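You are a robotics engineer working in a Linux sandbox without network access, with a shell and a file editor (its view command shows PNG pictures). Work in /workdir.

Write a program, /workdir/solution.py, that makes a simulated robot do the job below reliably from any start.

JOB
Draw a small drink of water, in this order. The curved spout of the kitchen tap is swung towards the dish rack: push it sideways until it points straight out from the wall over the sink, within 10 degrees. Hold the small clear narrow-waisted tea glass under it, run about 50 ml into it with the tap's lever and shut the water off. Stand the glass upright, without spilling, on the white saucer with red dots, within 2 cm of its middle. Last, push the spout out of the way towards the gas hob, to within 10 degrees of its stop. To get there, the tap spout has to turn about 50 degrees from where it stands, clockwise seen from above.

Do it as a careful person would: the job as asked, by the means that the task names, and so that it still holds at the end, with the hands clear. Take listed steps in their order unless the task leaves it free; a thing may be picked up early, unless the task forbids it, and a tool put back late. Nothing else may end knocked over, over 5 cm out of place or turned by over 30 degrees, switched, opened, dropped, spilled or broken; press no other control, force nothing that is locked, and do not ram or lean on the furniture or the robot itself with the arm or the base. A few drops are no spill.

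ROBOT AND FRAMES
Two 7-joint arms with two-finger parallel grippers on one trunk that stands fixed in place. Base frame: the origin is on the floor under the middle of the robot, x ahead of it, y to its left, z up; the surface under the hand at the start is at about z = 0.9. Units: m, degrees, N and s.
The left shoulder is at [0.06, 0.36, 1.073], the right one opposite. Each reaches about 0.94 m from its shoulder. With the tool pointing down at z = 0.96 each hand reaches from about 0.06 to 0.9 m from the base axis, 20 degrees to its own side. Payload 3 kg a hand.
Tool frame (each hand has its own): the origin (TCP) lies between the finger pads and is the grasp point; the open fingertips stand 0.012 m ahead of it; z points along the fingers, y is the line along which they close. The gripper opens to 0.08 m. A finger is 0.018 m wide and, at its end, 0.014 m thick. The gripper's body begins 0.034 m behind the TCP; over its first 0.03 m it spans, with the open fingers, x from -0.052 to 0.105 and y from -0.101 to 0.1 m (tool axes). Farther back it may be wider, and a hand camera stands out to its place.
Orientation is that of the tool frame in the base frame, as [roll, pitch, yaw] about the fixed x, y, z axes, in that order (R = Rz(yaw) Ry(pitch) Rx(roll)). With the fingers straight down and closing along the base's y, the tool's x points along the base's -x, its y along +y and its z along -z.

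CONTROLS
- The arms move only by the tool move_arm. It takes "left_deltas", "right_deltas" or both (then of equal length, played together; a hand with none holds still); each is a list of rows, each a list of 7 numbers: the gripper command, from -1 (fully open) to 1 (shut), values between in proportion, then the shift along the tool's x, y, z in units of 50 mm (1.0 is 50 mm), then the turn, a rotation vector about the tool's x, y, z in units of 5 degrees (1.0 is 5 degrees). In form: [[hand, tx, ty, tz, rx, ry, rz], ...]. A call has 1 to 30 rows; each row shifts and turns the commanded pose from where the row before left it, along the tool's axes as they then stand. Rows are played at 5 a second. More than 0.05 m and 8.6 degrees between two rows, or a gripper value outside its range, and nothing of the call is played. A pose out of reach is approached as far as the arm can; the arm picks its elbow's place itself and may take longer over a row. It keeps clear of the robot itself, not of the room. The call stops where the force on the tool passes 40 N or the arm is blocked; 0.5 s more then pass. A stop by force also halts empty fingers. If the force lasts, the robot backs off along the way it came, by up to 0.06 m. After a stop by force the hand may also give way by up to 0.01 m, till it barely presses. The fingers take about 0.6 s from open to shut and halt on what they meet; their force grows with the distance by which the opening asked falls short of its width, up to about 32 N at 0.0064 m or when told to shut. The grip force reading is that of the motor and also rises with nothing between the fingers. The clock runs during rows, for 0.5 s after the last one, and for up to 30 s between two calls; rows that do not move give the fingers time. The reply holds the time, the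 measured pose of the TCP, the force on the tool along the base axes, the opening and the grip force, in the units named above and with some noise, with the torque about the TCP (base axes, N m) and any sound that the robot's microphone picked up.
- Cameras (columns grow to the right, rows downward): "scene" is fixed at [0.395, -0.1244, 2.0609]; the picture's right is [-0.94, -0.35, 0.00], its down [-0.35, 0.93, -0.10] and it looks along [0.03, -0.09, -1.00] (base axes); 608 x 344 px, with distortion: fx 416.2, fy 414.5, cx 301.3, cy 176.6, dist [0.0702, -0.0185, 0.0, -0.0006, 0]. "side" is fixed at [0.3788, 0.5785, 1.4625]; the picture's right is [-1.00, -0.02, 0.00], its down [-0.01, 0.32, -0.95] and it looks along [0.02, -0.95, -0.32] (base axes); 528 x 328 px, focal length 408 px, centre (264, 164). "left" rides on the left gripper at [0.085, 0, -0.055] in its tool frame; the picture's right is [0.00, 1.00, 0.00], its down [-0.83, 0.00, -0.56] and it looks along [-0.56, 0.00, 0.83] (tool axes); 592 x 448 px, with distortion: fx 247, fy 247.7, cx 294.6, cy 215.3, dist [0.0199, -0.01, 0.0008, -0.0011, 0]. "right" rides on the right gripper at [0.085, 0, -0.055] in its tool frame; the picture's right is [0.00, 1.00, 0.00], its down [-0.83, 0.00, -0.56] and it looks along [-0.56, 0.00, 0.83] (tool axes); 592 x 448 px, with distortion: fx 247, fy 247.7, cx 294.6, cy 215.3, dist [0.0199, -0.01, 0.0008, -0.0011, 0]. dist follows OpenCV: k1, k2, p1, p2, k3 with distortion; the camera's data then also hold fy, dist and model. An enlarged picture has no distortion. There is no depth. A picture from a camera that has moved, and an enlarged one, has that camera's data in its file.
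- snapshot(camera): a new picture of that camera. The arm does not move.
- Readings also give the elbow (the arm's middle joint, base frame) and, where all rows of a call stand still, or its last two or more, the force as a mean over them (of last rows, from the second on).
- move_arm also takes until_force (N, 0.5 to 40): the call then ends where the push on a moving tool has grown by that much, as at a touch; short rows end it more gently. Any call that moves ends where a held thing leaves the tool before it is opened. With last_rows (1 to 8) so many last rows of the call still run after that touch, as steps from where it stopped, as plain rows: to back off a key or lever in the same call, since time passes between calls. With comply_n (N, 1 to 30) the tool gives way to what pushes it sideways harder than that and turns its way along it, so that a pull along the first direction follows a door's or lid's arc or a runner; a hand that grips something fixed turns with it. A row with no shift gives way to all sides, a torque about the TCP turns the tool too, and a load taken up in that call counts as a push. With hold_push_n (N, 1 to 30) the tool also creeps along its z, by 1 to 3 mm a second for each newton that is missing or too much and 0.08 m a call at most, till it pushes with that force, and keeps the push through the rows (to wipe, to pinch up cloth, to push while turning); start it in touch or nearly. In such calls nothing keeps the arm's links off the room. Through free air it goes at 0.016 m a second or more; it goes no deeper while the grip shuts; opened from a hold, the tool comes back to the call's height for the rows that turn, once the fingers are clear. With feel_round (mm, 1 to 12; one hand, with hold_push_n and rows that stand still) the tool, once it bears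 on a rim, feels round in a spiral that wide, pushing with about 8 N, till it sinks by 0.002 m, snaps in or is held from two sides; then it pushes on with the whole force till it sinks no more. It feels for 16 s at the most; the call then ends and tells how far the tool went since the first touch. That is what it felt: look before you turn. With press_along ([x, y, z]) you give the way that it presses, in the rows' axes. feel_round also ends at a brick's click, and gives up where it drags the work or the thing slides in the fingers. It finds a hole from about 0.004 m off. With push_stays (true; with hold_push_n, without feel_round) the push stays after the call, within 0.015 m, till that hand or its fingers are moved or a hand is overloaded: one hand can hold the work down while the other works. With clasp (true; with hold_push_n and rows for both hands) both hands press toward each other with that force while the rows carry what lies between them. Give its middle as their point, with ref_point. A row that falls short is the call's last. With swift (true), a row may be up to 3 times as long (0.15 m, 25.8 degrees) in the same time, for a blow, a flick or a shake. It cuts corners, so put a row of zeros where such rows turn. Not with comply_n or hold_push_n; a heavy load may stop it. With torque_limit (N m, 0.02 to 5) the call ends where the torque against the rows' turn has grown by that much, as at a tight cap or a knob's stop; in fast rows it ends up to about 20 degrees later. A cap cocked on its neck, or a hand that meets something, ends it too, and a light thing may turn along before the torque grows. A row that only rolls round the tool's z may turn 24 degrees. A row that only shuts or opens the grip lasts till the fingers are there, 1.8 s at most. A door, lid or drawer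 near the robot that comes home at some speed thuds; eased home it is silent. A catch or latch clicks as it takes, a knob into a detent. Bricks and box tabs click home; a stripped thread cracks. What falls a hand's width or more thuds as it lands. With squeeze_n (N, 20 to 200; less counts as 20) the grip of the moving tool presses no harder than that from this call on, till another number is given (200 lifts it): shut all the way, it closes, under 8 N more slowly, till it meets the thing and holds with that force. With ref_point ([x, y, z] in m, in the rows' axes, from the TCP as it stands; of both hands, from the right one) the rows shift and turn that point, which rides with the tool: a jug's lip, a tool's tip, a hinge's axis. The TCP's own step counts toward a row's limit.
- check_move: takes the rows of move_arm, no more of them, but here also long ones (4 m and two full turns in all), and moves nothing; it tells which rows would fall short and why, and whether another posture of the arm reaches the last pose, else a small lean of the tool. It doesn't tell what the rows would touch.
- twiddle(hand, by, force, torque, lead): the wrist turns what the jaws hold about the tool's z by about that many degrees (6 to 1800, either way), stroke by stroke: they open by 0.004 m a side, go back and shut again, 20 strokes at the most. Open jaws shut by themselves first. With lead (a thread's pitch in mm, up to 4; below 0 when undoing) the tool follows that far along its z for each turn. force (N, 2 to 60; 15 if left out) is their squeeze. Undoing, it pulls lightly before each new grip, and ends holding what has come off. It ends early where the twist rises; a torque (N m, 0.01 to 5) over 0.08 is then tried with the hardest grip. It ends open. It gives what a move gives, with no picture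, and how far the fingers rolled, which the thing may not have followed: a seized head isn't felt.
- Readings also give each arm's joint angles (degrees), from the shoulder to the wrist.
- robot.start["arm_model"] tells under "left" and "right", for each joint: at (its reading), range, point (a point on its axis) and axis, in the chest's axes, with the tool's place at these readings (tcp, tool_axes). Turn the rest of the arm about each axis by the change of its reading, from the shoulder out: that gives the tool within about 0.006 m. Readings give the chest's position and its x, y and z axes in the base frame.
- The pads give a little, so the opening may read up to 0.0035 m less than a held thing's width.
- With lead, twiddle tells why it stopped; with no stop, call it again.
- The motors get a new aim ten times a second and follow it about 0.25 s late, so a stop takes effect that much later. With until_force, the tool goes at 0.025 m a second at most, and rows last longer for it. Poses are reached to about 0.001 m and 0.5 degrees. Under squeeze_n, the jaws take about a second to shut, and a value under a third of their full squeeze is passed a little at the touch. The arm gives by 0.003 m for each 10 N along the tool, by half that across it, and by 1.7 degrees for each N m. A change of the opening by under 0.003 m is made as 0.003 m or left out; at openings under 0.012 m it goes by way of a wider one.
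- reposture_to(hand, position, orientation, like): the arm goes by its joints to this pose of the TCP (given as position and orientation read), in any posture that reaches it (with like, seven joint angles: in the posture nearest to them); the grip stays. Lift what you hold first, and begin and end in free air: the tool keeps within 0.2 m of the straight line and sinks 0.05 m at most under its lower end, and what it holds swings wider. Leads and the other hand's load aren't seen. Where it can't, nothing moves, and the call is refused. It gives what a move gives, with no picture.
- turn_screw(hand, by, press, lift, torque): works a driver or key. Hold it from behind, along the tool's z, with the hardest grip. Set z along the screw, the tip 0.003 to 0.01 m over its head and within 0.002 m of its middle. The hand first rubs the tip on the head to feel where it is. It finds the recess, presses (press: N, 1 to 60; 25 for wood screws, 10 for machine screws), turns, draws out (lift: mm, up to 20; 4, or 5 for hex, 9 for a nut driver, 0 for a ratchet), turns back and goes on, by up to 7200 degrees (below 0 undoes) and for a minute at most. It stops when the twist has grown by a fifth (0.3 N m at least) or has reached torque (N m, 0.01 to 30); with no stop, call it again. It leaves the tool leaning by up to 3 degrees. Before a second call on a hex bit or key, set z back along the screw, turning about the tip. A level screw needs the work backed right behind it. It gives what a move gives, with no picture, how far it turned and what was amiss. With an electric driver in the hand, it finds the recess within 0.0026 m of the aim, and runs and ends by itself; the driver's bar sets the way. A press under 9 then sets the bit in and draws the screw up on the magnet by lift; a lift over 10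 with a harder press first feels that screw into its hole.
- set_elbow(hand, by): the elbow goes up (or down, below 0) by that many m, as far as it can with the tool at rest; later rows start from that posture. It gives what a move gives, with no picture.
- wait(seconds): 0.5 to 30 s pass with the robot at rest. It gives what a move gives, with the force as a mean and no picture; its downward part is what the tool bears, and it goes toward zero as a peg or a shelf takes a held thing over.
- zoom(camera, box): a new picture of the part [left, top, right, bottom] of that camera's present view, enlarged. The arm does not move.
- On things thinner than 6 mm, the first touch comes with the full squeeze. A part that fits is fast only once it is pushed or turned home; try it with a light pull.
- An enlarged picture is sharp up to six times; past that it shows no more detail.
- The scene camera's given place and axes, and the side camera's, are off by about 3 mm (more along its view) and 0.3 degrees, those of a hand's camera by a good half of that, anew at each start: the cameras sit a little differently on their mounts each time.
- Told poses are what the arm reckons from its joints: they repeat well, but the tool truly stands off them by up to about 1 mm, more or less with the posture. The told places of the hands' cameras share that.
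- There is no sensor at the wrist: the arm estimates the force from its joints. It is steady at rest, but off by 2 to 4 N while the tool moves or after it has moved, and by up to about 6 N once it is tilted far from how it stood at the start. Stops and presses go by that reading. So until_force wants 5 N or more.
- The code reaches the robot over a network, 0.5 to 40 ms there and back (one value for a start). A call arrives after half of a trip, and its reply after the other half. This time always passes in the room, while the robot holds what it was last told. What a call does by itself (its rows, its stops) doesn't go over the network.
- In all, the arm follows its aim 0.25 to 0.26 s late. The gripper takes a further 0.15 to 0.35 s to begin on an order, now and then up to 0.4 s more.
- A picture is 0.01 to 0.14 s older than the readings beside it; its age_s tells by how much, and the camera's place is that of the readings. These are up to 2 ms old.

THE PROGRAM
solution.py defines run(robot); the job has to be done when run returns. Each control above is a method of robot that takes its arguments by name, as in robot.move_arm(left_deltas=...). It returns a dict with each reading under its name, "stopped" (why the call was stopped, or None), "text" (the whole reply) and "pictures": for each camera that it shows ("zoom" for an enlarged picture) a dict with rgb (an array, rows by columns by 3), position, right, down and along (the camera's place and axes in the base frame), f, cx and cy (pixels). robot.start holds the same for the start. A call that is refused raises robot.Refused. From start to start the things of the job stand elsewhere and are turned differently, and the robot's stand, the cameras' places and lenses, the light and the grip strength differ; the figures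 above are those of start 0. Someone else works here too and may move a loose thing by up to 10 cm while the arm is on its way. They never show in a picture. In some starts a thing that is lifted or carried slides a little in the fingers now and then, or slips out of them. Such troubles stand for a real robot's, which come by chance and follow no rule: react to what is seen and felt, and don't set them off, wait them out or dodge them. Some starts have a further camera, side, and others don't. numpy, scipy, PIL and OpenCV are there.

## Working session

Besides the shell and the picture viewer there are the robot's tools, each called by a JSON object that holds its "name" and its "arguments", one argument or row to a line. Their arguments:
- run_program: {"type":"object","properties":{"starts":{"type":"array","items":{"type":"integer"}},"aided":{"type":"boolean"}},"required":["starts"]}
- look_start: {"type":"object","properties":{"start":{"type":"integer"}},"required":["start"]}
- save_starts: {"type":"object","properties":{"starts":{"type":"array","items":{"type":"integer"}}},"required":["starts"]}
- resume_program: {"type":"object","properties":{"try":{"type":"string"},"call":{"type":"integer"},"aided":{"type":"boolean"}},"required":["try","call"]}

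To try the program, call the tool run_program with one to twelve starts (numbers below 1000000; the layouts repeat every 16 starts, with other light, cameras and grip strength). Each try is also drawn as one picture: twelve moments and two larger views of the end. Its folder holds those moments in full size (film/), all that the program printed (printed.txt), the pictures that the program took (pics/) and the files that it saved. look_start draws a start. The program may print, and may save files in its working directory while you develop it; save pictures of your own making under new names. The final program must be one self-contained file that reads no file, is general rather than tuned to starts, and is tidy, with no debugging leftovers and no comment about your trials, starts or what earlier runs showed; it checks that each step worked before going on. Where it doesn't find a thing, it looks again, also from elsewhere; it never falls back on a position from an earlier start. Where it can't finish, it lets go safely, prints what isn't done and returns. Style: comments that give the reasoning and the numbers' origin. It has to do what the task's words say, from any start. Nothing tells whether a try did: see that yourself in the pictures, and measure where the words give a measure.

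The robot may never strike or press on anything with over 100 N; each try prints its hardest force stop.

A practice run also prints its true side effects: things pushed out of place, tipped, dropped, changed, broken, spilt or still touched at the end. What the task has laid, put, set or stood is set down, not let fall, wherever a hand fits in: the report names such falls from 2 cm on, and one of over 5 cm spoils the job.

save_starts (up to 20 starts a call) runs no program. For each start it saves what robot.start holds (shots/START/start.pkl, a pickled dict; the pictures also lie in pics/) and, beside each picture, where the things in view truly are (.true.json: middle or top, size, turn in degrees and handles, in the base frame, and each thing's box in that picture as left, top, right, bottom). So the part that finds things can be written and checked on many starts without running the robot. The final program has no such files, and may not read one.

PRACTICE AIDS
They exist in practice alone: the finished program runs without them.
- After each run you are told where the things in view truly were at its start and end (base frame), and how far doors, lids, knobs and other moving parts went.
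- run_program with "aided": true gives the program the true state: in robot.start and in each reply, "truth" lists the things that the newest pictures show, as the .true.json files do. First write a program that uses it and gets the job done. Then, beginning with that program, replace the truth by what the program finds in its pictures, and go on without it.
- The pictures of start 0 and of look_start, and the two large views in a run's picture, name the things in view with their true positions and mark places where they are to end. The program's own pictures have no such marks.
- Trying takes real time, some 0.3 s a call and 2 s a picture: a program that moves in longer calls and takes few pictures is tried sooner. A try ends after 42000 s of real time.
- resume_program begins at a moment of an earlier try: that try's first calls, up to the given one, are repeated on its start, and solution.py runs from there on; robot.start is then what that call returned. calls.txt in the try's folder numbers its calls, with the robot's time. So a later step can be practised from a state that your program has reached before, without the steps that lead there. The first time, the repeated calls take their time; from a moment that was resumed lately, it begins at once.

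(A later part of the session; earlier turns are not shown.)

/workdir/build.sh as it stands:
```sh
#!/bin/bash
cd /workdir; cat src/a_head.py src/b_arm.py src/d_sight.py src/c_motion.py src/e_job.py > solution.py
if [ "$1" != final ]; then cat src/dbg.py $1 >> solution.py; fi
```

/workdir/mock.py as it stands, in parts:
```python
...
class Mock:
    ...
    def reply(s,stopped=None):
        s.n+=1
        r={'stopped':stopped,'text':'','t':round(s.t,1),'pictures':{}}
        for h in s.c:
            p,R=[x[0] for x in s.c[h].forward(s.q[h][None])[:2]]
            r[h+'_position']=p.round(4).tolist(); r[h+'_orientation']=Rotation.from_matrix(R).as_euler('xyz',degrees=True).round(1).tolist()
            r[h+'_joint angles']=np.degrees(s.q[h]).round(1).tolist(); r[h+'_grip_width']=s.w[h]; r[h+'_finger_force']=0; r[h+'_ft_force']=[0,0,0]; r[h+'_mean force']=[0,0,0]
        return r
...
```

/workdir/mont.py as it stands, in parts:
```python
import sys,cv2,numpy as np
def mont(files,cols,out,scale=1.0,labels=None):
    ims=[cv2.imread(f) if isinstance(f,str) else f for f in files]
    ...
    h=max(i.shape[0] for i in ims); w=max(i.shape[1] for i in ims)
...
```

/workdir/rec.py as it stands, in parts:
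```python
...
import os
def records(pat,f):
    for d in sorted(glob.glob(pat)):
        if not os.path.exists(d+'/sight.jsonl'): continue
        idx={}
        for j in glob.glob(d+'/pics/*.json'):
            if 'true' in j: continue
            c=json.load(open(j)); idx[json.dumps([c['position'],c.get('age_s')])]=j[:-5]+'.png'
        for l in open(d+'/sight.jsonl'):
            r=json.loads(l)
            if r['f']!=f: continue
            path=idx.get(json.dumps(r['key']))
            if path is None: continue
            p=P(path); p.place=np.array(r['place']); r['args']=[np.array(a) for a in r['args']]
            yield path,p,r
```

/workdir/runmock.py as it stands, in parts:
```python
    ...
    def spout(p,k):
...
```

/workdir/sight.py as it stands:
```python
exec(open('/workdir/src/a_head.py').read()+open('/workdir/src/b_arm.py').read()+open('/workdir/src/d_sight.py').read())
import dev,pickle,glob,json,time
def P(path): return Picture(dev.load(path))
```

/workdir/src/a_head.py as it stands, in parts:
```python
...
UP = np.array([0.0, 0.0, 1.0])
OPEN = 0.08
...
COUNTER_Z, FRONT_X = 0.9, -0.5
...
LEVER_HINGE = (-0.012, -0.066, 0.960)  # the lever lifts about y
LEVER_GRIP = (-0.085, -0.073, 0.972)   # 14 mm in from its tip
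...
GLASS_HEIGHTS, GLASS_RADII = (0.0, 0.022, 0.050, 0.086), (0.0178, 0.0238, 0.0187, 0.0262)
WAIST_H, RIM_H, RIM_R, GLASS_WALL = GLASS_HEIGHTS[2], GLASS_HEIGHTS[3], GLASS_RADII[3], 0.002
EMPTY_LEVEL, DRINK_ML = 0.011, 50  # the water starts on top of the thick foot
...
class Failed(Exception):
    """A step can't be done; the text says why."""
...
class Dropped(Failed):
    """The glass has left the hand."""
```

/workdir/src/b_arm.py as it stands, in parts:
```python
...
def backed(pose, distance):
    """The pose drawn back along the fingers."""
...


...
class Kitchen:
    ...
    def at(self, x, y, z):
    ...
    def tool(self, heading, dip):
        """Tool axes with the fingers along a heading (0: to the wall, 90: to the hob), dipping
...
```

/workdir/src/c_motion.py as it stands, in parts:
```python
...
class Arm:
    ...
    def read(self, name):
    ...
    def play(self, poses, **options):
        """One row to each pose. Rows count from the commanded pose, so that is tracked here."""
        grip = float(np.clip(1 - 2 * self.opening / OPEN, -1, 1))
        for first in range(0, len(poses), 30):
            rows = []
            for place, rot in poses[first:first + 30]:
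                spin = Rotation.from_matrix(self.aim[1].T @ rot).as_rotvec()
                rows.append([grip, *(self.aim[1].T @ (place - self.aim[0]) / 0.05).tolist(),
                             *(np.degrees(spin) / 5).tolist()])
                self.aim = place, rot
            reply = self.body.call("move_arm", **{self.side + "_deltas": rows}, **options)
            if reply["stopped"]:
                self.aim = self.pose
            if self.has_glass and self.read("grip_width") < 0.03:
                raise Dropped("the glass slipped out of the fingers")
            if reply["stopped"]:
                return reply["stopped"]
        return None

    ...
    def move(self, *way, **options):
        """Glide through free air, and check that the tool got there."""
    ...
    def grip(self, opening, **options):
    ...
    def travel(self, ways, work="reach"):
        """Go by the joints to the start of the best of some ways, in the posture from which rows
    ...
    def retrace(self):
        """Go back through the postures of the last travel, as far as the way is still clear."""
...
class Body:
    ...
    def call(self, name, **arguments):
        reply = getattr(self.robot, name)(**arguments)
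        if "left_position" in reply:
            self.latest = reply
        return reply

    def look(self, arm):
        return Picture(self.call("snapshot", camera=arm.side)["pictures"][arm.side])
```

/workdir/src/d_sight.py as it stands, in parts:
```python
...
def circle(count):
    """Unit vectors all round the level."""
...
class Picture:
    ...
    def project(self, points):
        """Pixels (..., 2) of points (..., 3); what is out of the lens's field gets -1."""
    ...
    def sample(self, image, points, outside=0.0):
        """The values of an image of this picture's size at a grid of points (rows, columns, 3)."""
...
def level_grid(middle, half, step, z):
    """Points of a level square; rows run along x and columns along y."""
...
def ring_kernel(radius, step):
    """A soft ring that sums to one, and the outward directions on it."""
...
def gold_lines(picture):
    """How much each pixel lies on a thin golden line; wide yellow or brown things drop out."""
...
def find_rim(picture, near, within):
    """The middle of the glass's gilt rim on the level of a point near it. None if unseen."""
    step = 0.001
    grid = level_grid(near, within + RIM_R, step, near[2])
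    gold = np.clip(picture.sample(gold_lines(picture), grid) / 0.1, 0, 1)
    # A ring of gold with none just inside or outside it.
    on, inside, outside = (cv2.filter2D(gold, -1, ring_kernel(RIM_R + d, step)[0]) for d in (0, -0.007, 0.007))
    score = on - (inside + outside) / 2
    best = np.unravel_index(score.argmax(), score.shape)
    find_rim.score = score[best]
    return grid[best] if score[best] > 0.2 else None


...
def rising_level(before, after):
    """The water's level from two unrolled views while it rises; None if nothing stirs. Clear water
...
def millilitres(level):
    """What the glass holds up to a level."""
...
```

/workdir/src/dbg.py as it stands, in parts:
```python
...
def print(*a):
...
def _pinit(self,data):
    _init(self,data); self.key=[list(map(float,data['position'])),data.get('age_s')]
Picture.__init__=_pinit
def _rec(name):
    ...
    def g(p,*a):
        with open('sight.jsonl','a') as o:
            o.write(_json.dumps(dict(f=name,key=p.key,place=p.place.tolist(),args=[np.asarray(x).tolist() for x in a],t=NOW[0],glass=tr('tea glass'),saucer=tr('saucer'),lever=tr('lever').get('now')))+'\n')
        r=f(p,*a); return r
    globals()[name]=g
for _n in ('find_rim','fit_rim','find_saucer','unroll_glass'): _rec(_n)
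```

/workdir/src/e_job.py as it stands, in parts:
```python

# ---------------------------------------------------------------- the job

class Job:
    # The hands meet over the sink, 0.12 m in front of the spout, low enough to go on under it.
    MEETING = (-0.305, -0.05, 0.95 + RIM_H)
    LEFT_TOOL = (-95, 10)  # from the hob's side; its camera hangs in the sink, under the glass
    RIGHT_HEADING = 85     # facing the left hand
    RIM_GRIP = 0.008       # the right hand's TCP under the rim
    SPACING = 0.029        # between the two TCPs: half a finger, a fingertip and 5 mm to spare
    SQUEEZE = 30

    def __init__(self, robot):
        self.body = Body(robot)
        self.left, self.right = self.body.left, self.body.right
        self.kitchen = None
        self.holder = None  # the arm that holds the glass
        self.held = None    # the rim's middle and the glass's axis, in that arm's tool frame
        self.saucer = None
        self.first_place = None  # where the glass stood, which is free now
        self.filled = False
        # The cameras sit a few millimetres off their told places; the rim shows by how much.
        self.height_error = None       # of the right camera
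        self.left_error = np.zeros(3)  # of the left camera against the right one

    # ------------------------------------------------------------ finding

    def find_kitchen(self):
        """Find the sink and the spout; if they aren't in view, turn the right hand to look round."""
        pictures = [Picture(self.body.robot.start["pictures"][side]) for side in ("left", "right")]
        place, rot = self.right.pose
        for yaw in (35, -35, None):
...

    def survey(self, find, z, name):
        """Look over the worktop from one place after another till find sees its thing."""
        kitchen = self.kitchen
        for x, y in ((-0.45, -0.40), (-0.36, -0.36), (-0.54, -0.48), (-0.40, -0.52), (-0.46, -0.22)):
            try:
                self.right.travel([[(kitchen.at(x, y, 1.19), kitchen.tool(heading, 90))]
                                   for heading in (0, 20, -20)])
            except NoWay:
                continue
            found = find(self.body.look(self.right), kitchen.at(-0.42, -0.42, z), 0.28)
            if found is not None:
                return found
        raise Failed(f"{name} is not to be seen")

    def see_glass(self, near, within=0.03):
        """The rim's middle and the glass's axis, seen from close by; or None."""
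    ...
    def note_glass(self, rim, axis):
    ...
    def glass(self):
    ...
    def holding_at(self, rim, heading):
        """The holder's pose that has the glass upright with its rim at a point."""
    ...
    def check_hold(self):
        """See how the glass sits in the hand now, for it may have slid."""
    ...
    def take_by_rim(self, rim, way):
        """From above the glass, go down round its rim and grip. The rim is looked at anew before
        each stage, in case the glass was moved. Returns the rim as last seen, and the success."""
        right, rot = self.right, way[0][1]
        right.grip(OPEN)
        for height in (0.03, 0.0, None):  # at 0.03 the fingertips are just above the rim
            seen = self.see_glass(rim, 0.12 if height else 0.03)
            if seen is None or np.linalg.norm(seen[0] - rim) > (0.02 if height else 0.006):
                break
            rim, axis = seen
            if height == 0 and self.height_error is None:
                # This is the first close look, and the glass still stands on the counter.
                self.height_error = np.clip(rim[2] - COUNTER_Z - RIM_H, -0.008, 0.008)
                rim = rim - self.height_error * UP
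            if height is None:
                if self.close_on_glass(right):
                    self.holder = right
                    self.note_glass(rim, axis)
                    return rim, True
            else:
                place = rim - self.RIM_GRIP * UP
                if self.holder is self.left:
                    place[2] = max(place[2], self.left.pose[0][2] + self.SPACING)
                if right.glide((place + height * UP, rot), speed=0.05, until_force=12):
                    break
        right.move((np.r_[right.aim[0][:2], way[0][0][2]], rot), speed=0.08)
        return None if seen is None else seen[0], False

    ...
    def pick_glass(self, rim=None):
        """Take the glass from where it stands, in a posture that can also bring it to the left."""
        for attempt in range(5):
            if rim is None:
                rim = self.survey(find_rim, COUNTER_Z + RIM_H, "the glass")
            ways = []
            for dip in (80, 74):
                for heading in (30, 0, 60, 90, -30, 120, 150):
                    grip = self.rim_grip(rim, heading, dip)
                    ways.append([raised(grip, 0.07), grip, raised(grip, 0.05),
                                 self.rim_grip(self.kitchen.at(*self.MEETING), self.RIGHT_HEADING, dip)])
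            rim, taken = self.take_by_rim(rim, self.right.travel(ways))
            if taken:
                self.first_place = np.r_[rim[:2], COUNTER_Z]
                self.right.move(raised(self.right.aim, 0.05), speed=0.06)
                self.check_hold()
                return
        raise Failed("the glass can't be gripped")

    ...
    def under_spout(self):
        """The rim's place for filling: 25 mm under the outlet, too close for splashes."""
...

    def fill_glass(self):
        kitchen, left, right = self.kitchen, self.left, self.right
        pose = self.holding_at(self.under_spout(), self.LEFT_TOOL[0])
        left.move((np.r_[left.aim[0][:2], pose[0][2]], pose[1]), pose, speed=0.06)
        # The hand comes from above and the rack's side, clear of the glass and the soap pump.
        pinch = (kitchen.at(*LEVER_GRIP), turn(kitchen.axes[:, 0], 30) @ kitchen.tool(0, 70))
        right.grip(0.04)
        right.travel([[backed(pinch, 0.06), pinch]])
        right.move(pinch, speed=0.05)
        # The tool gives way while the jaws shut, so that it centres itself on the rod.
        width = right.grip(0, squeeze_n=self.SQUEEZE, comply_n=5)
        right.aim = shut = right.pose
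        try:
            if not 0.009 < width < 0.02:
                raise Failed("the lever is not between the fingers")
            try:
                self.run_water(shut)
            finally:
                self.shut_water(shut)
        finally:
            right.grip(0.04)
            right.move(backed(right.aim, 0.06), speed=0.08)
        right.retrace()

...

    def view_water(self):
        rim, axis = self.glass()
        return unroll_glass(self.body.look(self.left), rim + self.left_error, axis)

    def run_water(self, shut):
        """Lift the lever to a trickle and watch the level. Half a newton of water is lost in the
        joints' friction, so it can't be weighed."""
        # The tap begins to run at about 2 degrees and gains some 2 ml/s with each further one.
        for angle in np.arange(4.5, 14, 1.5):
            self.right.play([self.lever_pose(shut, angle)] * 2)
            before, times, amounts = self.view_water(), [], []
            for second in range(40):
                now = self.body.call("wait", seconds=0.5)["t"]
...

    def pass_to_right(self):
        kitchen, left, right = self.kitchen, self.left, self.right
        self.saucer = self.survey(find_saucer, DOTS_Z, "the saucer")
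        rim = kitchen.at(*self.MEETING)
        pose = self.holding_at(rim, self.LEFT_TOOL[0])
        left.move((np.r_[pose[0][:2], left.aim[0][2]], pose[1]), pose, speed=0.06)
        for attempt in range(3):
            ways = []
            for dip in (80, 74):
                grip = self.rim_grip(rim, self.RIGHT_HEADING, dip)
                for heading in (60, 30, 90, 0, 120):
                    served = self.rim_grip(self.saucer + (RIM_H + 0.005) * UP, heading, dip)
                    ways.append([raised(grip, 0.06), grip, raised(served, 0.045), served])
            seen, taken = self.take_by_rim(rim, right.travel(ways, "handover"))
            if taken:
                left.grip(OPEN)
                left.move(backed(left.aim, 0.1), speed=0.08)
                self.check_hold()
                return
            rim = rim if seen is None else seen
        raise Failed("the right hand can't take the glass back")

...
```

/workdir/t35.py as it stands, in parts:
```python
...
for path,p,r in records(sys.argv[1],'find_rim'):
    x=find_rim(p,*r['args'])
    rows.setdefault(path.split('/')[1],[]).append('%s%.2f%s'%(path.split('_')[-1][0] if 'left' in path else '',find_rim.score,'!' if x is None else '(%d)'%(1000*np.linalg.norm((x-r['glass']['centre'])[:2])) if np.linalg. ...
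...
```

```bash
cd /workdir && sed -n '/== fill_glass/,$p' runs/022_start10/log.txt | grep -v rising| cut -c1-200
```

```text
== fill_glass
#50 77.0 move l [0.5663, -0.1532, 0.9883] F [3.6, -5.0, -0.5] w 0.038 33.3 q [25, 31, 11, 104, 101, 59, -137]  ([0.567, -0.154, 0.981], 0)  
#51 78.3 move r [0.4109, -0.3283, 1.1097] F [0.1, 0.9, 2.3] w 0.04 0.0 q [69, -73, -53, 147, -41, 82, -42]  ([0.567, -0.154, 0.981], 0)  
#52 80.4 repo r [0.5017, -0.4921, 1.2145] F [-1.6, 0.6, 1.5] w 0.04 0.1 q [39, -59, -50, 144, -39, 42, -25] dq 1.5 ([0.567, -0.154, 0.981], 0)  
#53 82.1 repo r [0.5964, -0.371, 1.1129] F [-2.9, -0.9, 3.2] w 0.04 0.2 q [71, -49, -73, 138, -33, 32, 1] dq 0.8 ([0.568, -0.154, 0.981], 0)  
#54 83.7 repo r [0.6436, -0.2527, 1.0206] F [-2.1, 1.0, 2.2] w 0.04 0.0 q [103, -37, -96, 131, -22, 23, 23] dq 3.1 ([0.567, -0.154, 0.981], 0)  
#55 84.4 move r [0.6427, -0.252, 1.0214] F [-1.8, 1.2, 2.4] w 0.04 0.1 q [103, -37, -95, 132, -22, 23, 24]  ([0.567, -0.154, 0.981], 0)  
#56 86.9 move r [0.663, -0.2239, 0.9722] F [-2.1, -0.3, 2.6] w 0.04 0.1 q [119, -38, -109, 128, -24, 16, 25]  ([0.567, -0.154, 0.981], 0)  
#57 88.4 move r [0.663, -0.2234, 0.9725] F [-0.6, 3.2, 3.6] w 0.0138 33.1 q [119, -38, -109, 128, -24, 16, 25]  ([0.567, -0.154, 0.981], 0)  
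#58 89.3 move r [0.6645, -0.2234, 0.978] F [-2.0, 2.7, 4.4] w 0.0138 33.1 q [118, -38, -108, 126, -22, 23, 25]  ([0.567, -0.154, 0.981], 0)  
#68 94.5 move r [0.6647, -0.2233, 0.9797] F [-2.1, 3.2, 2.4] w 0.0138 32.8 q [118, -39, -107, 125, -21, 25, 25]  ([0.567, -0.154, 0.981], 0)  
#78 99.5 move r [0.6652, -0.2233, 0.9817] F [-2.0, 2.8, 3.7] w 0.0138 33.1 q [118, -39, -107, 123, -20, 28, 26]  ([0.567, -0.154, 0.981], 0)  
#88 104.6 move r [0.666, -0.2234, 0.9835] F [-2.7, 2.0, 0.9] w 0.0138 33.5 q [119, -39, -107, 122, -20, 30, 26]  ([0.567, -0.154, 0.981], 0)  
#98 109.7 move r [0.6666, -0.2233, 0.9854] F [-4.5, 1.2, 1.5] w 0.0138 33.2 q [119, -40, -107, 121, -19, 32, 26]  ([0.567, -0.154, 0.981], 0)  
#108 114.8 move r [0.6671, -0.2232, 0.9868] F [-3.5, 2.8, 2.2] w 0.0138 32.9 q [119, -40, -107, 120, -18, 34, 26]  ([0.567, -0.154, 0.981], 0)  
#118 119.9 move r [0.668, -0.2233, 0.9891] F [-1.9, 0.3, 2.7] w 0.0138 33.0 q [120, -40, -107, 119, -18, 37, 26]  ([0.567, -0.154, 0.981], 0)  
== shut_water
#128 125.4 move r [0.668, -0.2233, 0.989] F [-1.6, -0.5, 2.5] w 0.0398 0.1 q [120, -40, -107, 119, -18, 37, 26]  ([0.567, -0.154, 0.981], 0)  
#129 127.1 move r [0.6596, -0.252, 1.0411] F [0.2, 0.3, 0.3] w 0.0398 0.0 q [110, -37, -98, 119, -14, 43, 24]  ([0.567, -0.154, 0.981], 0)  
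Not done: fill the glass and stand it on the saucer; push the spout towards the hob. Reason: the right arm fell short (out of reach).
#130 128.4 move r [0.6597, -0.252, 1.041] F [0.3, 0.5, 0.4] w 0.0798 0.0 q [110, -37, -98, 119, -14, 43, 24]  ([0.567, -0.154, 0.981], 0)  
#131 134.9 move l [0.5138, -0.3869, 0.9826] F [3.0, -2.9, -1.1] w 0.0382 33.6 q [46, 55, 14, 66, 101, 38, -126]  ([0.515, -0.388, 0.975], 0)  
#132 136.0 move l [0.5122, -0.3912, 0.9821] F [2.5, -2.9, -0.4] w 0.0382 33.2 q [46, 56, 14, 65, 100, 38, -126]  ([0.513, -0.392, 0.975], 0)  
== touch_down
#133 137.2 move l [0.5129, -0.3921, 0.9723] F [2.9, -2.8, 0.7] w 0.0382 33.0 q [46, 57, 14, 64, 101, 38, -126]  ([0.514, -0.393, 0.965], 0)  
#134 141.2 move l [0.5129, -0.3923, 0.9508] F [2.2, -3.4, 1.4] w 0.0382 33.4 q [46, 59, 14, 63, 101, 38, -128]  ([0.514, -0.393, 0.943], 0) stopped in row 17 (left hand): the force on the tool changed
== release
#135 142.5 move l [0.5129, -0.3923, 0.9508] F [2.2, -3.3, 1.4] w 0.0795 0.1 q [46, 59, 14, 63, 101, 38, -128]  ([0.514, -0.393, 0.943], 0)  
#136 145.0 move l [0.5193, -0.3236, 0.9626] F [3.8, -4.1, 1.1] w 0.0795 0.1 q [38, 48, 16, 82, 105, 43, -135]  ([0.514, -0.393, 0.943], 0)  
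```

View /workdir/runs/022_start10/film.png

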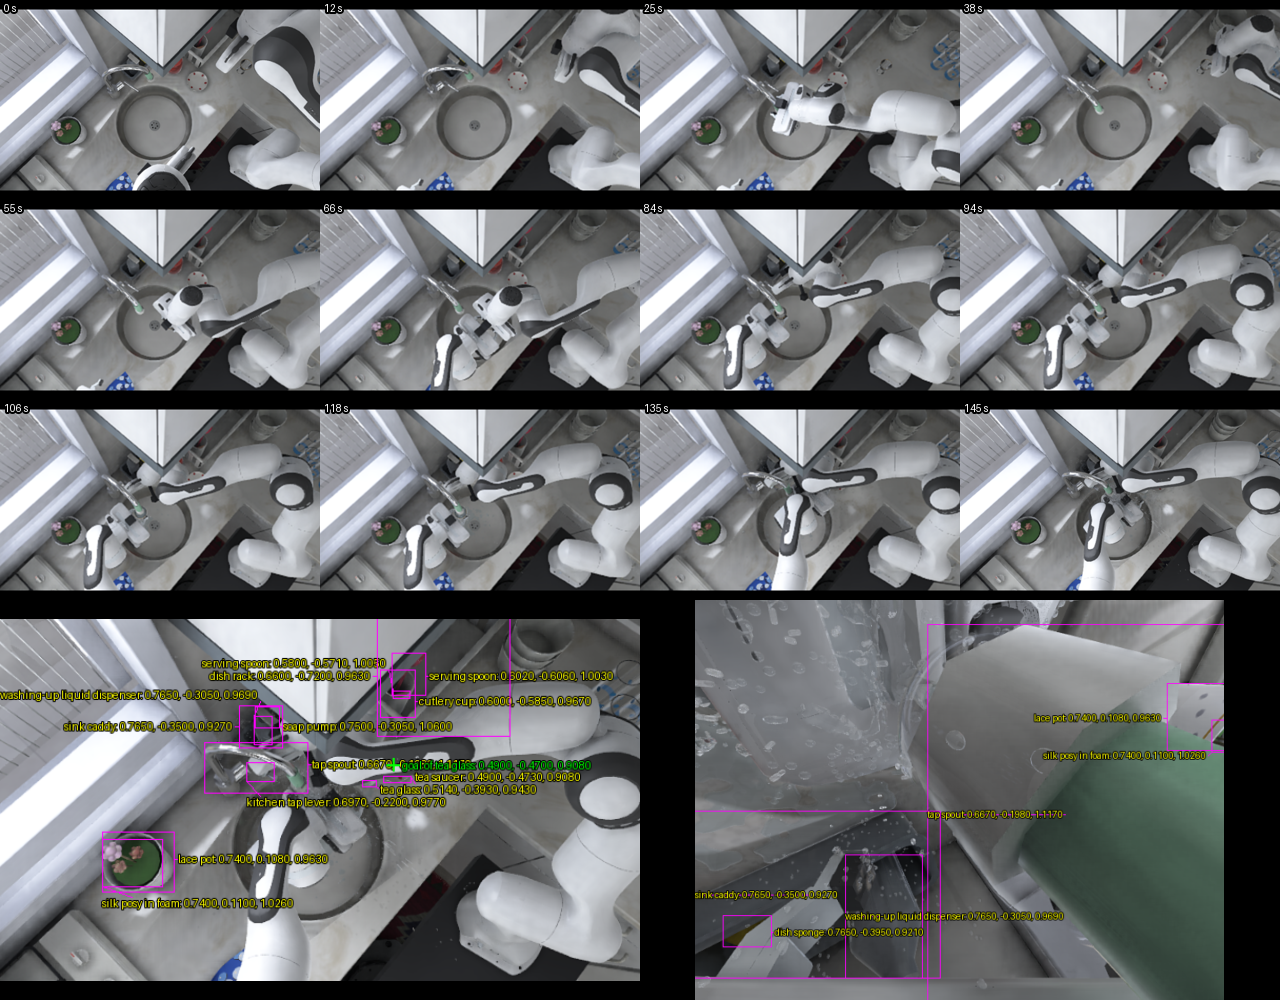

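```bash
cd /workdir && grep rising runs/022_start10/log.txt | cut -c17-60 | tr '\n' ' '; cat > t37.py <<'E'
from rec import *
import sys
v=list(records(sys.argv[1],'unroll_glass')); out=[]
for i in map(int,sys.argv[2:]):
    path,p,r=v[i]
    a=np.uint8(np.clip(p.rgb*130,0,255))[...,::-1].copy()
    for h in (0,0.05,0.0625): 
        for u in p.project(r['args'][0]+(h-RIM_H)*UP+np.interp(h,GLASS_HEIGHTS,GLASS_RADII)*circle(30)): cv2.circle(a,tuple(np.int32(u+.5).tolist()),0,(255,0,0))
    a=cv2.resize(a[130:430,195:395],None,fx=1.25,fy=1.25); cv2.putText(a,'%.1f %s'%(r['t'],r['lever']),(3,14),0,0.5,(0,255,255)); out.append(a)
n=len(out)//2
cv2.imwrite('v/m.png',np.vstack([np.hstack(out[:n]),np.hstack(out[n:])]))
E
python3 t37.py runs/022_start10 0 1 2 3 4 5 6 8 10 14
```

```text
(90.4, None, None, 4.2) 0.00 (91.4, None, None, 4.2) 0.00 (92.5, None, None, 4.2) 0.00 (93.5, None, None, 4.2) 0.00 (95.5, None, None, 5.6) 0.00 (96.5, None, None, 5.6) 0.00 (97.5, None, None, 5.6) 0.00 (98.6, None, None, 5.6) 0.00 (100.6, None, None, 7.2) 0.00 (101.6, None, None, 7.2) 0.00 (102.6, None, None, 7.2) 0.00 (103.7, 0.013, 1.9, 7.2) 0.00 (105.7, None, None, 8.6) 0.00 (106.7, None, None, 8.7) 0.00 (107.7, None, None, 8.7) 0.00 (108.8, None, None, 8.7) 0.00 (110.7, None, None, 10.2) 0.00 (111.8, None, None, 10.2) 0.00 (112.8, None, None, 10.2) 0.00 (113.8, None, None, 10.2) 0.00 (115.8, None, None, 11.3) 0.00 (116.8, None, None, 11.3) 0.00 (117.9, None, None, 11.3) 0.00 (118.9, None, None, 11.3) 0.00 (120.9, None, None, 13.2) 0.00 (121.9, None, None, 13.2) 0.00 (123.0, None, None, 13.2) 0.00 (124.0, None, None, 13.1) 0.00 
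```

View /workdir/v/m.png

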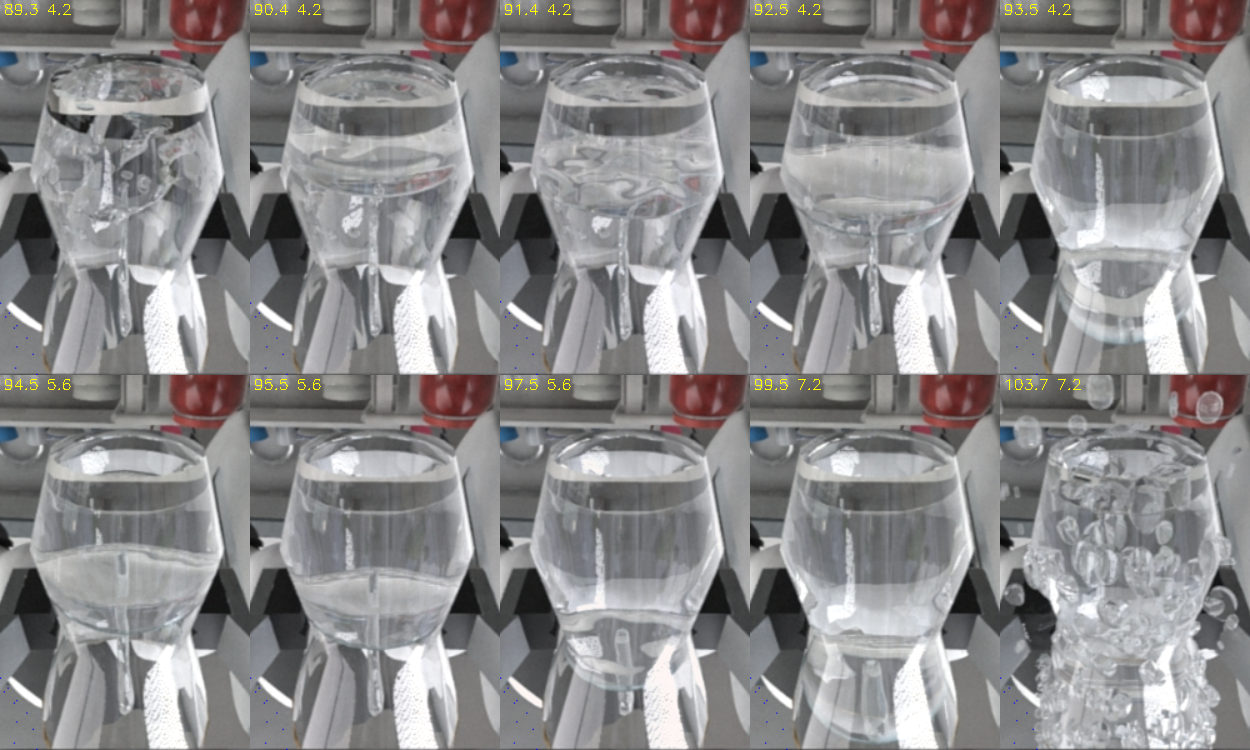

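```bash
cd /workdir && sed -n '/== pass_to_left/,/== fill_glass/p' runs/022_start10/log.txt | cut -c1-150| sed -e "s/ q \[[^]]*\]//"; grep -h -A1 "move l" runs/02[0-2]*/log.txt | grep find_rim | cut -c45-
```

```text
== pass_to_left
#33 55.2 move r [0.4411, -0.2002, 1.0304] F [-0.3, 0.7, 1.9] w 0.0512 32.9  ([0.443, -0.203, 0.993], 0)  
#34 55.9 move r [0.4409, -0.1999, 1.0301] F [-0.5, -0.6, 0.4] w 0.0512 32.8  ([0.443, -0.203, 0.993], 0)  
   fit_rim ((([ 0.4418, -0.2017,  1.0355]), 'err', ([-1.2,  1.3,  0. ])), 'tilt 0.1', 0) 0.97
#36 56.8 move r [0.441, -0.1983, 1.0299] F [-1.0, 0.0, 1.0] w 0.0512 32.4  ([0.443, -0.201, 0.993], 0)  
#37 57.7 move l [0.4291, 0.1194, 1.1406] F [2.3, -3.8, -0.3] w 0.08 0.1  ([0.443, -0.201, 0.993], 0)  
#38 59.2 repo l [0.4488, 0.0064, 1.0883] F [4.0, -2.3, 0.1] w 0.08 0.0 dq 0.4 ([0.443, -0.202, 0.993], 0)  
#39 60.7 repo l [0.4522, -0.1032, 1.0172] F [3.2, -3.7, 1.1] w 0.08 0.1 dq 0.4 ([0.443, -0.201, 0.993], 0)  
#40 61.5 move l [0.453, -0.1023, 1.0177] F [3.2, -4.1, 0.5] w 0.08 0.0  ([0.443, -0.201, 0.993], 0)  
   fit_rim ((([ 0.4417, -0.2005,  1.0355]), 'err', ([-1.3,  0.5,  0. ])), 'tilt 0.1', 0) 0.93
#42 63.2 move l [0.4459, -0.1617, 1.0069] F [2.6, -2.8, 0.8] w 0.08 0.1  ([0.443, -0.201, 0.993], 0)  
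   find_rim (([ 0.4035, -0.1627,  1.0355]), 'err', ([-39.5,  38.3,   0. ])) 0.24
#44 66.1 move l [0.4422, -0.2004, 1.0003] F [3.4, -3.0, 0.3] w 0.08 0.0  ([0.443, -0.201, 0.993], 0)  
#45 67.6 move l [0.4419, -0.2005, 1.0002] F [2.3, -2.8, 0.7] w 0.038 32.9  ([0.443, -0.201, 0.993], 0)  
#46 68.9 move r [0.4413, -0.1983, 1.0299] F [-1.4, -0.2, 2.1] w 0.08 0.2  ([0.444, -0.201, 0.992], 0)  
#47 70.6 move r [0.4414, -0.199, 1.0903] F [-0.2, 0.3, 2.3] w 0.08 0.1  ([0.443, -0.201, 0.992], 0)  
   fit_rim ((([ 0.4425, -0.1993,  1.034 ]), 'err', ([-0.5,  1.7, -0.5])), 'tilt 0.1', 0) 0.99
#49 72.5 move r [0.4108, -0.3284, 1.11] F [-0.9, 1.4, 0.4] w 0.08 0.2  ([0.443, -0.201, 0.992], 0)  
== fill_glass
'err', ([-3.7, -2.4,  0.3])) 0.29
'err', ([1. , 0.5, 1.4])) 0.27
'err', ([1.4, 3. , 0. ])) 0.27
'err', ([ 0.4, -0.9,  1. ])) 0.30
'err', ([-0. ,  2.9,  0.9])) 0.26
'err', ([-0.5, -2.1, -0.4])) 0.23
'err', ([-1.2, -0.9,  2.9])) 0.26
'err', ([-2.1,  0.9,  0.6])) 0.27
'err', ([-39.5,  38.3,   0. ])) 0.24
'err', ([ 0.7, -2.1,  0.2])) 0.25
'err', ([-1.4, -1.2,  0.6])) 0.29
'err', ([1.3, 1.5, 0.8])) 0.29
'err', ([-4., -1.,  0.])) 0.26
'err', ([ 0.2, -2.4,  1.1])) 0.27
'err', ([-0.4, -3.5,  0.4])) 0.27
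'err', ([ 1.7, -2.2, -0.3])) 0.25
```

```bash
cd /workdir && python3 - <<'E'
s=open('src/d_sight.py').read()
s=s.replace('''    grid = level_grid(near, within + RIM_R, step, near[2])
''','''    grid = level_grid(near, within + RIM_R + 0.01, step, near[2])
''')
s=s.replace('''    score = on - (inside + outside) / 2
''','''    score = np.where(np.abs(grid - near).max(2) < within, on - (inside + outside) / 2, 0)
''')
s=s.replace('''    return grid[best] if score[best] > 0.2 else None
''','''    return grid[best] if score[best] > 0.18 else None  # seen from below, only its near half shows
''')
open('src/d_sight.py','w').write(s)

s=open('src/c_motion.py').read()
s=s.replace('''            if reply["stopped"]:
                self.aim = self.pose
            if self.has_glass and self.read("grip_width") < 0.03:
                raise Dropped("the glass slipped out of the fingers")
            if reply["stopped"]:
                return reply["stopped"]
''','''            if reply["stopped"]:
                self.aim = self.pose
                return reply["stopped"]
''')
s=s.replace('''            self.latest = reply
        return reply
''','''            self.latest = reply
        for arm in (self.left, self.right):
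            if arm.has_glass and arm.read("grip_width") < 0.03:
                arm.has_glass, arm.aim = False, arm.pose
                raise Dropped("the glass slipped out of the fingers")
        return reply
''')
open('src/c_motion.py','w').write(s)

s=open('src/e_job.py').read()
s=s.replace('''        self.check_hold()
        right.move((right.aim[0] + kitchen.axes @ [-0.03, -0.13, 0.02], right.aim[1]))
''','''        self.check_hold()
        right.move((right.aim[0] + kitchen.axes @ [-0.03, -0.05, 0.03], right.aim[1]))
''')
a=s.index('    def fill_glass(self):'); b=s.index('    def view_water(self):')
s=s[:a]+'''    def carry_left(self, rim):
        """The left hand takes the glass there over the sink; it changes height clear of the spout."""
        left = self.left
        place, rot = self.holding_at(rim, self.LEFT_TOOL[0])
        corner = np.r_[left.aim[0][:2], place[2]] if place[2] < left.aim[0][2] else np.r_[place[:2], left.aim[0][2]]
        left.move((corner, rot), (place, rot), speed=0.06)

    def hold_under_spout(self):
        """The level is read against the glass's place in the hand, so the right hand watches from
        0.11 m off whether it has slid on the way. From there the eye is good to 4 mm and 3 degrees."""
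        rim, ways = self.under_spout(), []
        for heading in (50, 65, 35):
            ahead = self.kitchen.tool(heading, 0)[:, 2]
            ways.append([(rim - 0.11 * ahead + 0.12 * UP, self.kitchen.tool(heading, 55))])
        self.right.travel(ways)
        for attempt in range(3):
            self.carry_left(rim)
            (known, known_axis), seen = self.glass(), self.see_glass(rim)
            if seen is None or (np.linalg.norm(seen[0] - known) < 0.006
                                and seen[1] @ known_axis > np.cos(np.radians(5))):
                return
            self.note_glass(*seen)

    def fill_glass(self):
        kitchen, right = self.kitchen, self.right
        self.hold_under_spout()
        # The hand comes from above and the rack's side, clear of the glass and the soap pump.
        pinch = (kitchen.at(*LEVER_GRIP), turn(kitchen.axes[:, 0], 30) @ kitchen.tool(0, 70))
        right.grip(0.04)
        right.travel([[backed(pinch, 0.06), pinch]])
        try:
            right.move(pinch, speed=0.05)
            # The tool gives way while the jaws shut, so that it centres itself on the rod.
            if not 0.009 < right.grip(0, squeeze_n=self.SQUEEZE, comply_n=5) < 0.02:
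                raise Failed("the lever is not between the fingers")
            right.aim = right.pose
            lever = Lever(right, kitchen)
            try:
                self.run_water(lever)
            finally:
                self.shut_water(lever)
        finally:
            right.grip(0.04)
            right.move(backed(right.aim, 0.06), speed=0.08)
            right.retrace()

'''+s[b:]
a=s.index('    def run_water(self'); b=s.index('    def pass_to_right(self):')
s=s[:a]+'''    def run_water(self, lever):
        """Lift the lever to a trickle and watch the level. Half a newton of water is lost in the
        joints' friction, so it can't be weighed."""
        # The tap begins to run at about 2 degrees and gains some 2 ml/s with each further one.
        # Even if the water went unseen, 3 s at each of these angles wouldn't fill the glass.
        for angle in (4.5, 6, 7.5):
            lever.lift(angle)
            before, times, amounts = self.view_water(), [], []
            for second in range(40):
                now = self.body.call("wait", seconds=0.5)["t"]
                after = self.view_water()
                level, before = rising_level(before, after), after
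                if level is not None:
                    times.append(now)
                    amounts.append(millilitres(level))
                if len(amounts) < 3:
                    if second > len(amounts):
                        break
                    continue
                # A line through the readings by medians isn't misled by a splash.
                flow, offset = theilslopes(amounts, times, method="joint")[:2]
                missing = DRINK_ML - (offset + flow * now)
                if missing < 2 * max(flow, 0):
                    # Hold on for what is missing; shutting takes 0.5 s from the call.
                    lever.turn(-1, delay=missing / max(flow, 0.1) - 0.5)
                    self.filled = True
                    return
                if len(amounts) >= 6 and flow < 1.2:
                    break
        raise Failed("no water is seen to rise in the glass")

    def shut_water(self, lever):
        """Press the lever home, a little further each time, till it is there and the water rests."""
        for angle in (-1, -2, -3.5, -5, -8):
            lever.turn(angle)
            if lever.angle() < 0.6:
                self.body.call("wait", seconds=1)
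                before = self.view_water()
                self.body.call("wait", seconds=0.5)
                if rising_level(before, self.view_water()) is None:
                    return
        raise Failed("the water still seems to run")

'''+s[b:]
s=s.replace('''        pose = self.holding_at(rim, self.LEFT_TOOL[0])
        left.move((np.r_[pose[0][:2], left.aim[0][2]], pose[1]), pose, speed=0.06)
''','''        self.carry_left(rim)
''')
s=s.replace('''            right.grip(OPEN)
            pose = self.holding_at(kitchen.at(-0.235, -0.24, COUNTER_Z + RIM_H + 0.03), self.LEFT_TOOL[0])
            left.move(pose, speed=0.06)
''','''            right.grip(OPEN)
            right.travel([[(kitchen.at(-0.45, -0.45, 1.19), kitchen.tool(0, 90))]], "handover")
            self.carry_left(kitchen.at(*self.MEETING))
            self.carry_left(kitchen.at(-0.3, -0.235, COUNTER_Z + RIM_H + 0.03))
''')
s=s.replace('''# ---------------------------------------------------------------- the job

''','''# ---------------------------------------------------------------- the job

class Lever:
    """The tap's lever, gripped by an arm while it is shut."""

    def __init__(self, arm, kitchen):
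        self.arm, self.shut = arm, arm.pose
        self.hinge, self.axis = kitchen.at(*LEVER_HINGE), kitchen.axes[:, 1]
        self.asked = 0.0

    def angle(self):
        spoke = np.cross(self.axis, self.shut[0] - self.hinge)
        return np.degrees((self.arm.pose[0] - self.shut[0]) @ spoke / (spoke @ spoke))

    def turn(self, angle, delay=0.0):
        """Go round the hinge in rows of 8 degrees at most, after a delay in s."""
        swings = [turn(self.axis, a) for a in np.linspace(self.asked, angle, int(abs(angle - self.asked) / 8) + 2)]
        poses = [(self.hinge + swing @ (self.shut[0] - self.hinge), swing @ self.shut[1]) for swing in swings]
        self.asked = angle
        self.arm.play(poses[:1] * max(round(5 * delay), 0) + poses[1:])

    def lift(self, angle):
        """The arm gives under a stiff lever, so ask for more till it is really there."""
        for attempt in range(4):
            self.turn(self.asked + angle - self.angle())
            if self.angle() > angle - 1:
                return


''')
open('src/e_job.py','w').write(s)
E
./build.sh; (OMP_NUM_THREADS=1 python3 runmock.py 0 1 2 3 4 5 6 7 > v/a.txt &  OMP_NUM_THREADS=1 python3 runmock.py 8 9 10 11 12 13 14 15 > v/b.txt; wait; cat v/a.txt v/b.txt | sed 's/None None //' | sed 's/\[(.joint.*//'); sed -i "s/x=find_rim(p,\*r\['args'\])/x=find_rim(p,*r['args'])/" t35.py; python3 t35.py 'runs/022*'
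```

```text
0 ok  cpu 6.7 t 128 calls 78 l0:25 r3:33 r0:34 r1:30 l0:15 r0:34 r0:25 r0:34 r9:11 l0:25 r4:34 
1 ok  cpu 6.8 t 144 calls 87 l0:24 r3:33 r2:35 r13:12 l0:16 r0:32 r0:25 r0:35 r4:28 l0:24 r4:33 
2 ok  cpu 6.1 t 132 calls 81 l0:25 r3:33 r0:34 r12:33 l0:15 r0:34 r0:25 r0:34 r9:28 l0:24 r4:34 
3 ok  cpu 7.2 t 130 calls 80 l1:34 r4:34 r0:36 r3:33 l0:16 r0:35 r0:25 r0:36 r0:35 l1:34 r4:34 
4 ok  cpu 7.3 t 144 calls 88 l0:24 r3:33 r2:35 r6:29 l0:16 r0:33 r0:25 r0:35 r4:26 l0:24 r4:33 
5 ok  cpu 8.1 t 135 calls 81 l2:33 r3:33 r0:34 r0:33 l0:16 r0:34 r0:25 r0:34 r9:32 l2:33 r4:34 
6 ok  cpu 6.9 t 143 calls 88 l2:33 r2:34 r0:35 r13:33 l0:16 r0:34 r0:25 r0:35 r2:34 l2:33 r4:34 
7 ok  cpu 7.0 t 141 calls 86 l1:33 r2:34 r0:35 r5:32 l0:16 r0:34 r0:25 r0:35 r9:27 l1:33 r4:34 
8 ok  cpu 6.5 t 131 calls 81 l1:33 r2:34 r0:36 r3:33 l0:16 r0:34 r0:25 r0:36 r9:33 l1:33 r4:34 
9 ok  cpu 7.4 t 139 calls 84 l1:27 r3:32 r2:35 r4:33 l0:16 r0:33 r0:25 r0:35 r4:29 l1:27 r4:33 
10 ok  cpu 7.3 t 136 calls 82 l1:33 r2:34 r0:35 r0:33 l0:16 r0:34 r0:25 r0:35 r8:33 l1:33 r4:34 
11 ok  cpu 6.7 t 140 calls 85 l0:24 r-back r3:33 r2:35 r2:22 l0:16 r0:33 r0:25 r0:35 r4:31 l0:24 r4:33 
12 ok  cpu 7.7 t 129 calls 78 l1:35 r4:34 r0:36 r1:35 l0:13 r0:36 r0:25 r1:36 r4:35 l1:35 r4:34 
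13 ok  cpu 7.5 t 136 calls 83 l1:34 r4:34 r0:36 r0:34 l0:16 r0:35 r0:25 r0:36 r0:34 l1:34 r4:34 
14 ok  cpu 7.7 t 130 calls 80 l2:35 r4:34 r0:36 r1:33 l0:13 r0:36 r0:25 r1:36 r4:33 l1:35 r4:34 
15 ok  cpu 5.9 t 143 calls 87 l0:25 r-back r3:33 r2:35 r13:15 l0:16 r0:33 r0:25 r0:35 r4:31 l0:24 r4:33 
022_start10 7 min score 0.88 None: [] max err [2.4 2.4 1.1] tilt err 1.1 []
022_start11 14 min score 0.97 None: [] max err [1.1 2.  1.1] tilt err 0.9 []
022_start16 14 min score 0.94 None: [] max err [2.2 2.2 0.7] tilt err 0.9 []
022_start17 13 min score 0.95 None: [] max err [4.1 4.9 3.9] tilt err 0.8 []
022_start18 15 min score 0.60 None: [('034', 0.6)] max err [1.5 1.5 0.8] tilt err 1.0 []
022_start19 13 min score 0.93 None: [] max err [1.9 3.7 3.2] tilt err 1.2 []
022_start20 14 min score 0.93 None: [] max err [2.3 1.8 2.4] tilt err 1.2 []
022_start21 15 min score 0.90 None: [] max err [3.5 3.4 2.6] tilt err 0.8 []
022_start10 0.37 0.61 0.75 0.76 0.27(9) 0.77 0.78 l0.23 0.70
022_start11 0.44 0.66 0.75 0.78 0.77 0.79 0.79 l0.25 0.75 0.74 0.79 0.82 0.80 0.85 0.85 0.78
022_start16 0.51 0.76 0.79 0.77 0.78 0.81 0.81 l0.29 0.77 0.78 0.83 0.76 0.79 0.76 0.77 0.84
022_start17 0.67 0.71 0.82 0.78 0.78 0.79 0.79 l0.29 0.75 0.80 0.81 0.83(6) 0.81 0.85 0.82
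022_start18 0.24 0.40 0.40 0.75 0.75 0.67 0.67 0.74 0.72 l0.26 0.78 0.74 0.82 0.76 0.77 0.76 0.75 0.81
022_start19 0.59 0.59 0.73 0.79 0.83 0.80 0.79 l0.27 0.69 0.71 0.76 0.81 0.80 0.75 0.71
022_start20 0.43 0.83 0.82 0.85 0.78 0.81 0.83 l0.27 0.73 0.78 0.82 0.73 0.72 0.76 0.81 0.84
022_start21 0.48 0.68 0.11! 0.78 0.82 0.77 0.71 0.33(11) 0.77 l0.25 0.77 0.78 0.84 0.75 0.65 0.75 0.85
```

```bash
cd /workdir && sed -i 's/kitchen.at(-0.42, -0.42, z), 0.28)/kitchen.at(-0.42, -0.42, z), 0.32)/' src/e_job.py && python3 - <<'E'
s=open('src/dbg.py').read()
s=s.replace("data.get('age_s')]\n","data.get('age_s')]; self.sum=int(np.asarray(data['rgb']).sum())\n").replace("key=p.key,","key=p.key,sum=p.sum,")
open('src/dbg.py','w').write(s)
s=open('rec.py').read()
s=s.replace("idx[json.dumps([c['position'],c.get('age_s')])]=j[:-5]+'.png'","idx.setdefault(json.dumps([c['position'],c.get('age_s')]),[]).append(j[:-5]+'.png')")
s=s.replace("            if path is None: continue\n","            if path is None: continue\n            if len(path)>1:\n                if 'sum' not in r: continue\n                path.sort(key=lambda f:abs(int(cv2.imread(f).sum())-r['sum']))\n            path=path[0]\n")
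open('rec.py','w').write(s)
E
cat > t38.py <<'E'
from rec import *
import sys
out=[]
for path,p,r in records(sys.argv[1],'find_rim'):
    if r['args'][1]<0.2: continue
    near=r['args'][0]; step=0.001; grid=level_grid(near,0.32+RIM_R+.01,step,near[2]); gl=gold_lines(p)
    o=[]
    for sat in (0.1,0.06):
        gold=np.clip(p.sample(gl,grid)/sat,0,1)
        on,i,u=(cv2.filter2D(gold,-1,ring_kernel(RIM_R+d,step)[0]) for d in (0,-0.007,0.007))
        sc=np.where(np.abs(grid-near).max(2)<0.32,on-(i+u)/2,0); d=np.linalg.norm(grid[...,:2]-r['glass']['centre'][:2],axis=2)
        o.append('%.2f/%.2f'%(sc[d<0.01].max(),sc[d>0.06].max()))
    print(path[9:16],*o,end=' | ')
    if float(o[0][:4])<0.3: out.append(path)
print(out)
E
python3 t38.py 'runs/02[12]*'; python3 mont.py v/m.png 2 1 runs/022_start18/pics/0{26,31}_right.png 2>/dev/null || ls runs/022_start18/pics | head -16
```

```text
start10 0.38/0.09 0.62/0.12 | start10 0.40/0.10 0.65/0.11 | start10 0.41/0.10 0.65/0.13 | start10 0.44/0.10 0.68/0.13 | start10 0.45/0.10 0.71/0.13 | start12 0.49/0.12 0.71/0.16 | start13 0.67/0.11 0.88/0.12 | start14 0.62/0.12 0.87/0.12 | start15 0.72/0.16 0.84/0.23 | start10 0.37/0.09 0.61/0.14 | start11 0.44/0.11 0.67/0.15 | start16 0.51/0.11 0.76/0.11 | start17 0.67/0.10 0.79/0.16 | start18 0.24/0.11 0.39/0.12 | start18 0.40/0.09 0.59/0.12 | start19 0.59/0.08 0.79/0.13 | start20 0.43/0.10 0.62/0.11 | start21 0.48/0.14 0.73/0.17 | ['runs/022_start18/pics/025_right.png']
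000_left.json
000_left.png
000_right.json
000_right.png
000_scene.json
000_scene.png
000_side.json
000_side.png
015_right.json
015_right.png
020_right.json
020_right.png
025_right.json
025_right.png
034_right.json
034_right.png
```

```bash
cd /workdir && python3 - <<'E'
s=open('src/d_sight.py').read()
s=s.replace("grid) / 0.1, 0, 1)","grid) / 0.06, 0, 1)")
s=s.replace("    return grid[best] if score[best] > 0.18 else None  # seen from below, only its near half shows\n","    return grid[best] if score[best] > 0.22 else None  # seen from below, only its near half shows\n")
open('src/d_sight.py','w').write(s)
s=open('src/e_job.py').read()
s=s.replace('''    def survey(self, find, z, name):
        """Look over the worktop from one place after another till find sees its thing."""
        kitchen = self.kitchen
        for x, y in ((-0.45, -0.40), (-0.36, -0.36), (-0.54, -0.48), (-0.40, -0.52), (-0.46, -0.22)):
''','''    def survey(self, find, z, name, first=0):
        """Look over the worktop from one place after another till find sees its thing."""
        kitchen = self.kitchen
        for x, y in np.roll(self.LOOKOUTS, -first, axis=0):
''')
s=s.replace('''    SQUEEZE = 30
''','''    SQUEEZE = 30
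    LOOKOUTS = ((-0.45, -0.40), (-0.36, -0.36), (-0.54, -0.48), (-0.40, -0.52), (-0.46, -0.22))
''')
s=s.replace('''COUNTER_Z + RIM_H, "the glass")''','''COUNTER_Z + RIM_H, "the glass", first=attempt // 2)''')
open('src/e_job.py','w').write(s)
E
python3 t35.py 'runs/022*' | tail -8; ./build.sh; OMP_NUM_THREADS=1 python3 runmock.py 0
```

```text
022_start10 0.61 0.77 0.82 0.83 0.29(9) 0.82 0.82 l0.27 0.82
022_start11 0.67 0.79 0.82 0.83 0.83 0.83 0.83 l0.28 0.85 0.85 0.88 0.88 0.85 0.89 0.89
022_start16 0.76 0.83 0.85 0.81 0.83 0.84 0.84 l0.33 0.84 0.86 0.88 0.80 0.80 0.75 0.77 0.88
022_start17 0.79 0.77 0.86 0.79 0.78 0.81 0.80 l0.35 0.81 0.85 0.86 0.87(6) 0.83 0.88 0.87
022_start18 0.39 0.42 0.59 0.82 0.82 0.66 0.66 0.77 0.74 l0.30 0.86 0.84 0.90 0.80 0.78 0.75 0.90
022_start19 0.79 0.74 0.83 0.84 0.90 0.85 0.84 l0.31 0.80 0.83 0.86 0.89 0.85 0.80 0.83
022_start20 0.62 0.87 0.85 0.88 0.82 0.83 0.85 l0.31 0.81 0.88 0.90 0.75 0.73 0.76 0.81 0.89
022_start21 0.73 0.77 0.12! 0.85 0.88 0.79 0.73 0.37(10) 0.79 l0.28 0.85 0.86 0.90 0.79 0.68 0.76 0.90
0 None None ok  cpu 6.5 t 128 calls 78 l0:25 r3:33 r0:34 r1:30 l0:15 r0:34 r0:25 r0:34 r9:11 l0:25 r4:34 [('joint', (9,)), ('row', (9,))]
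```

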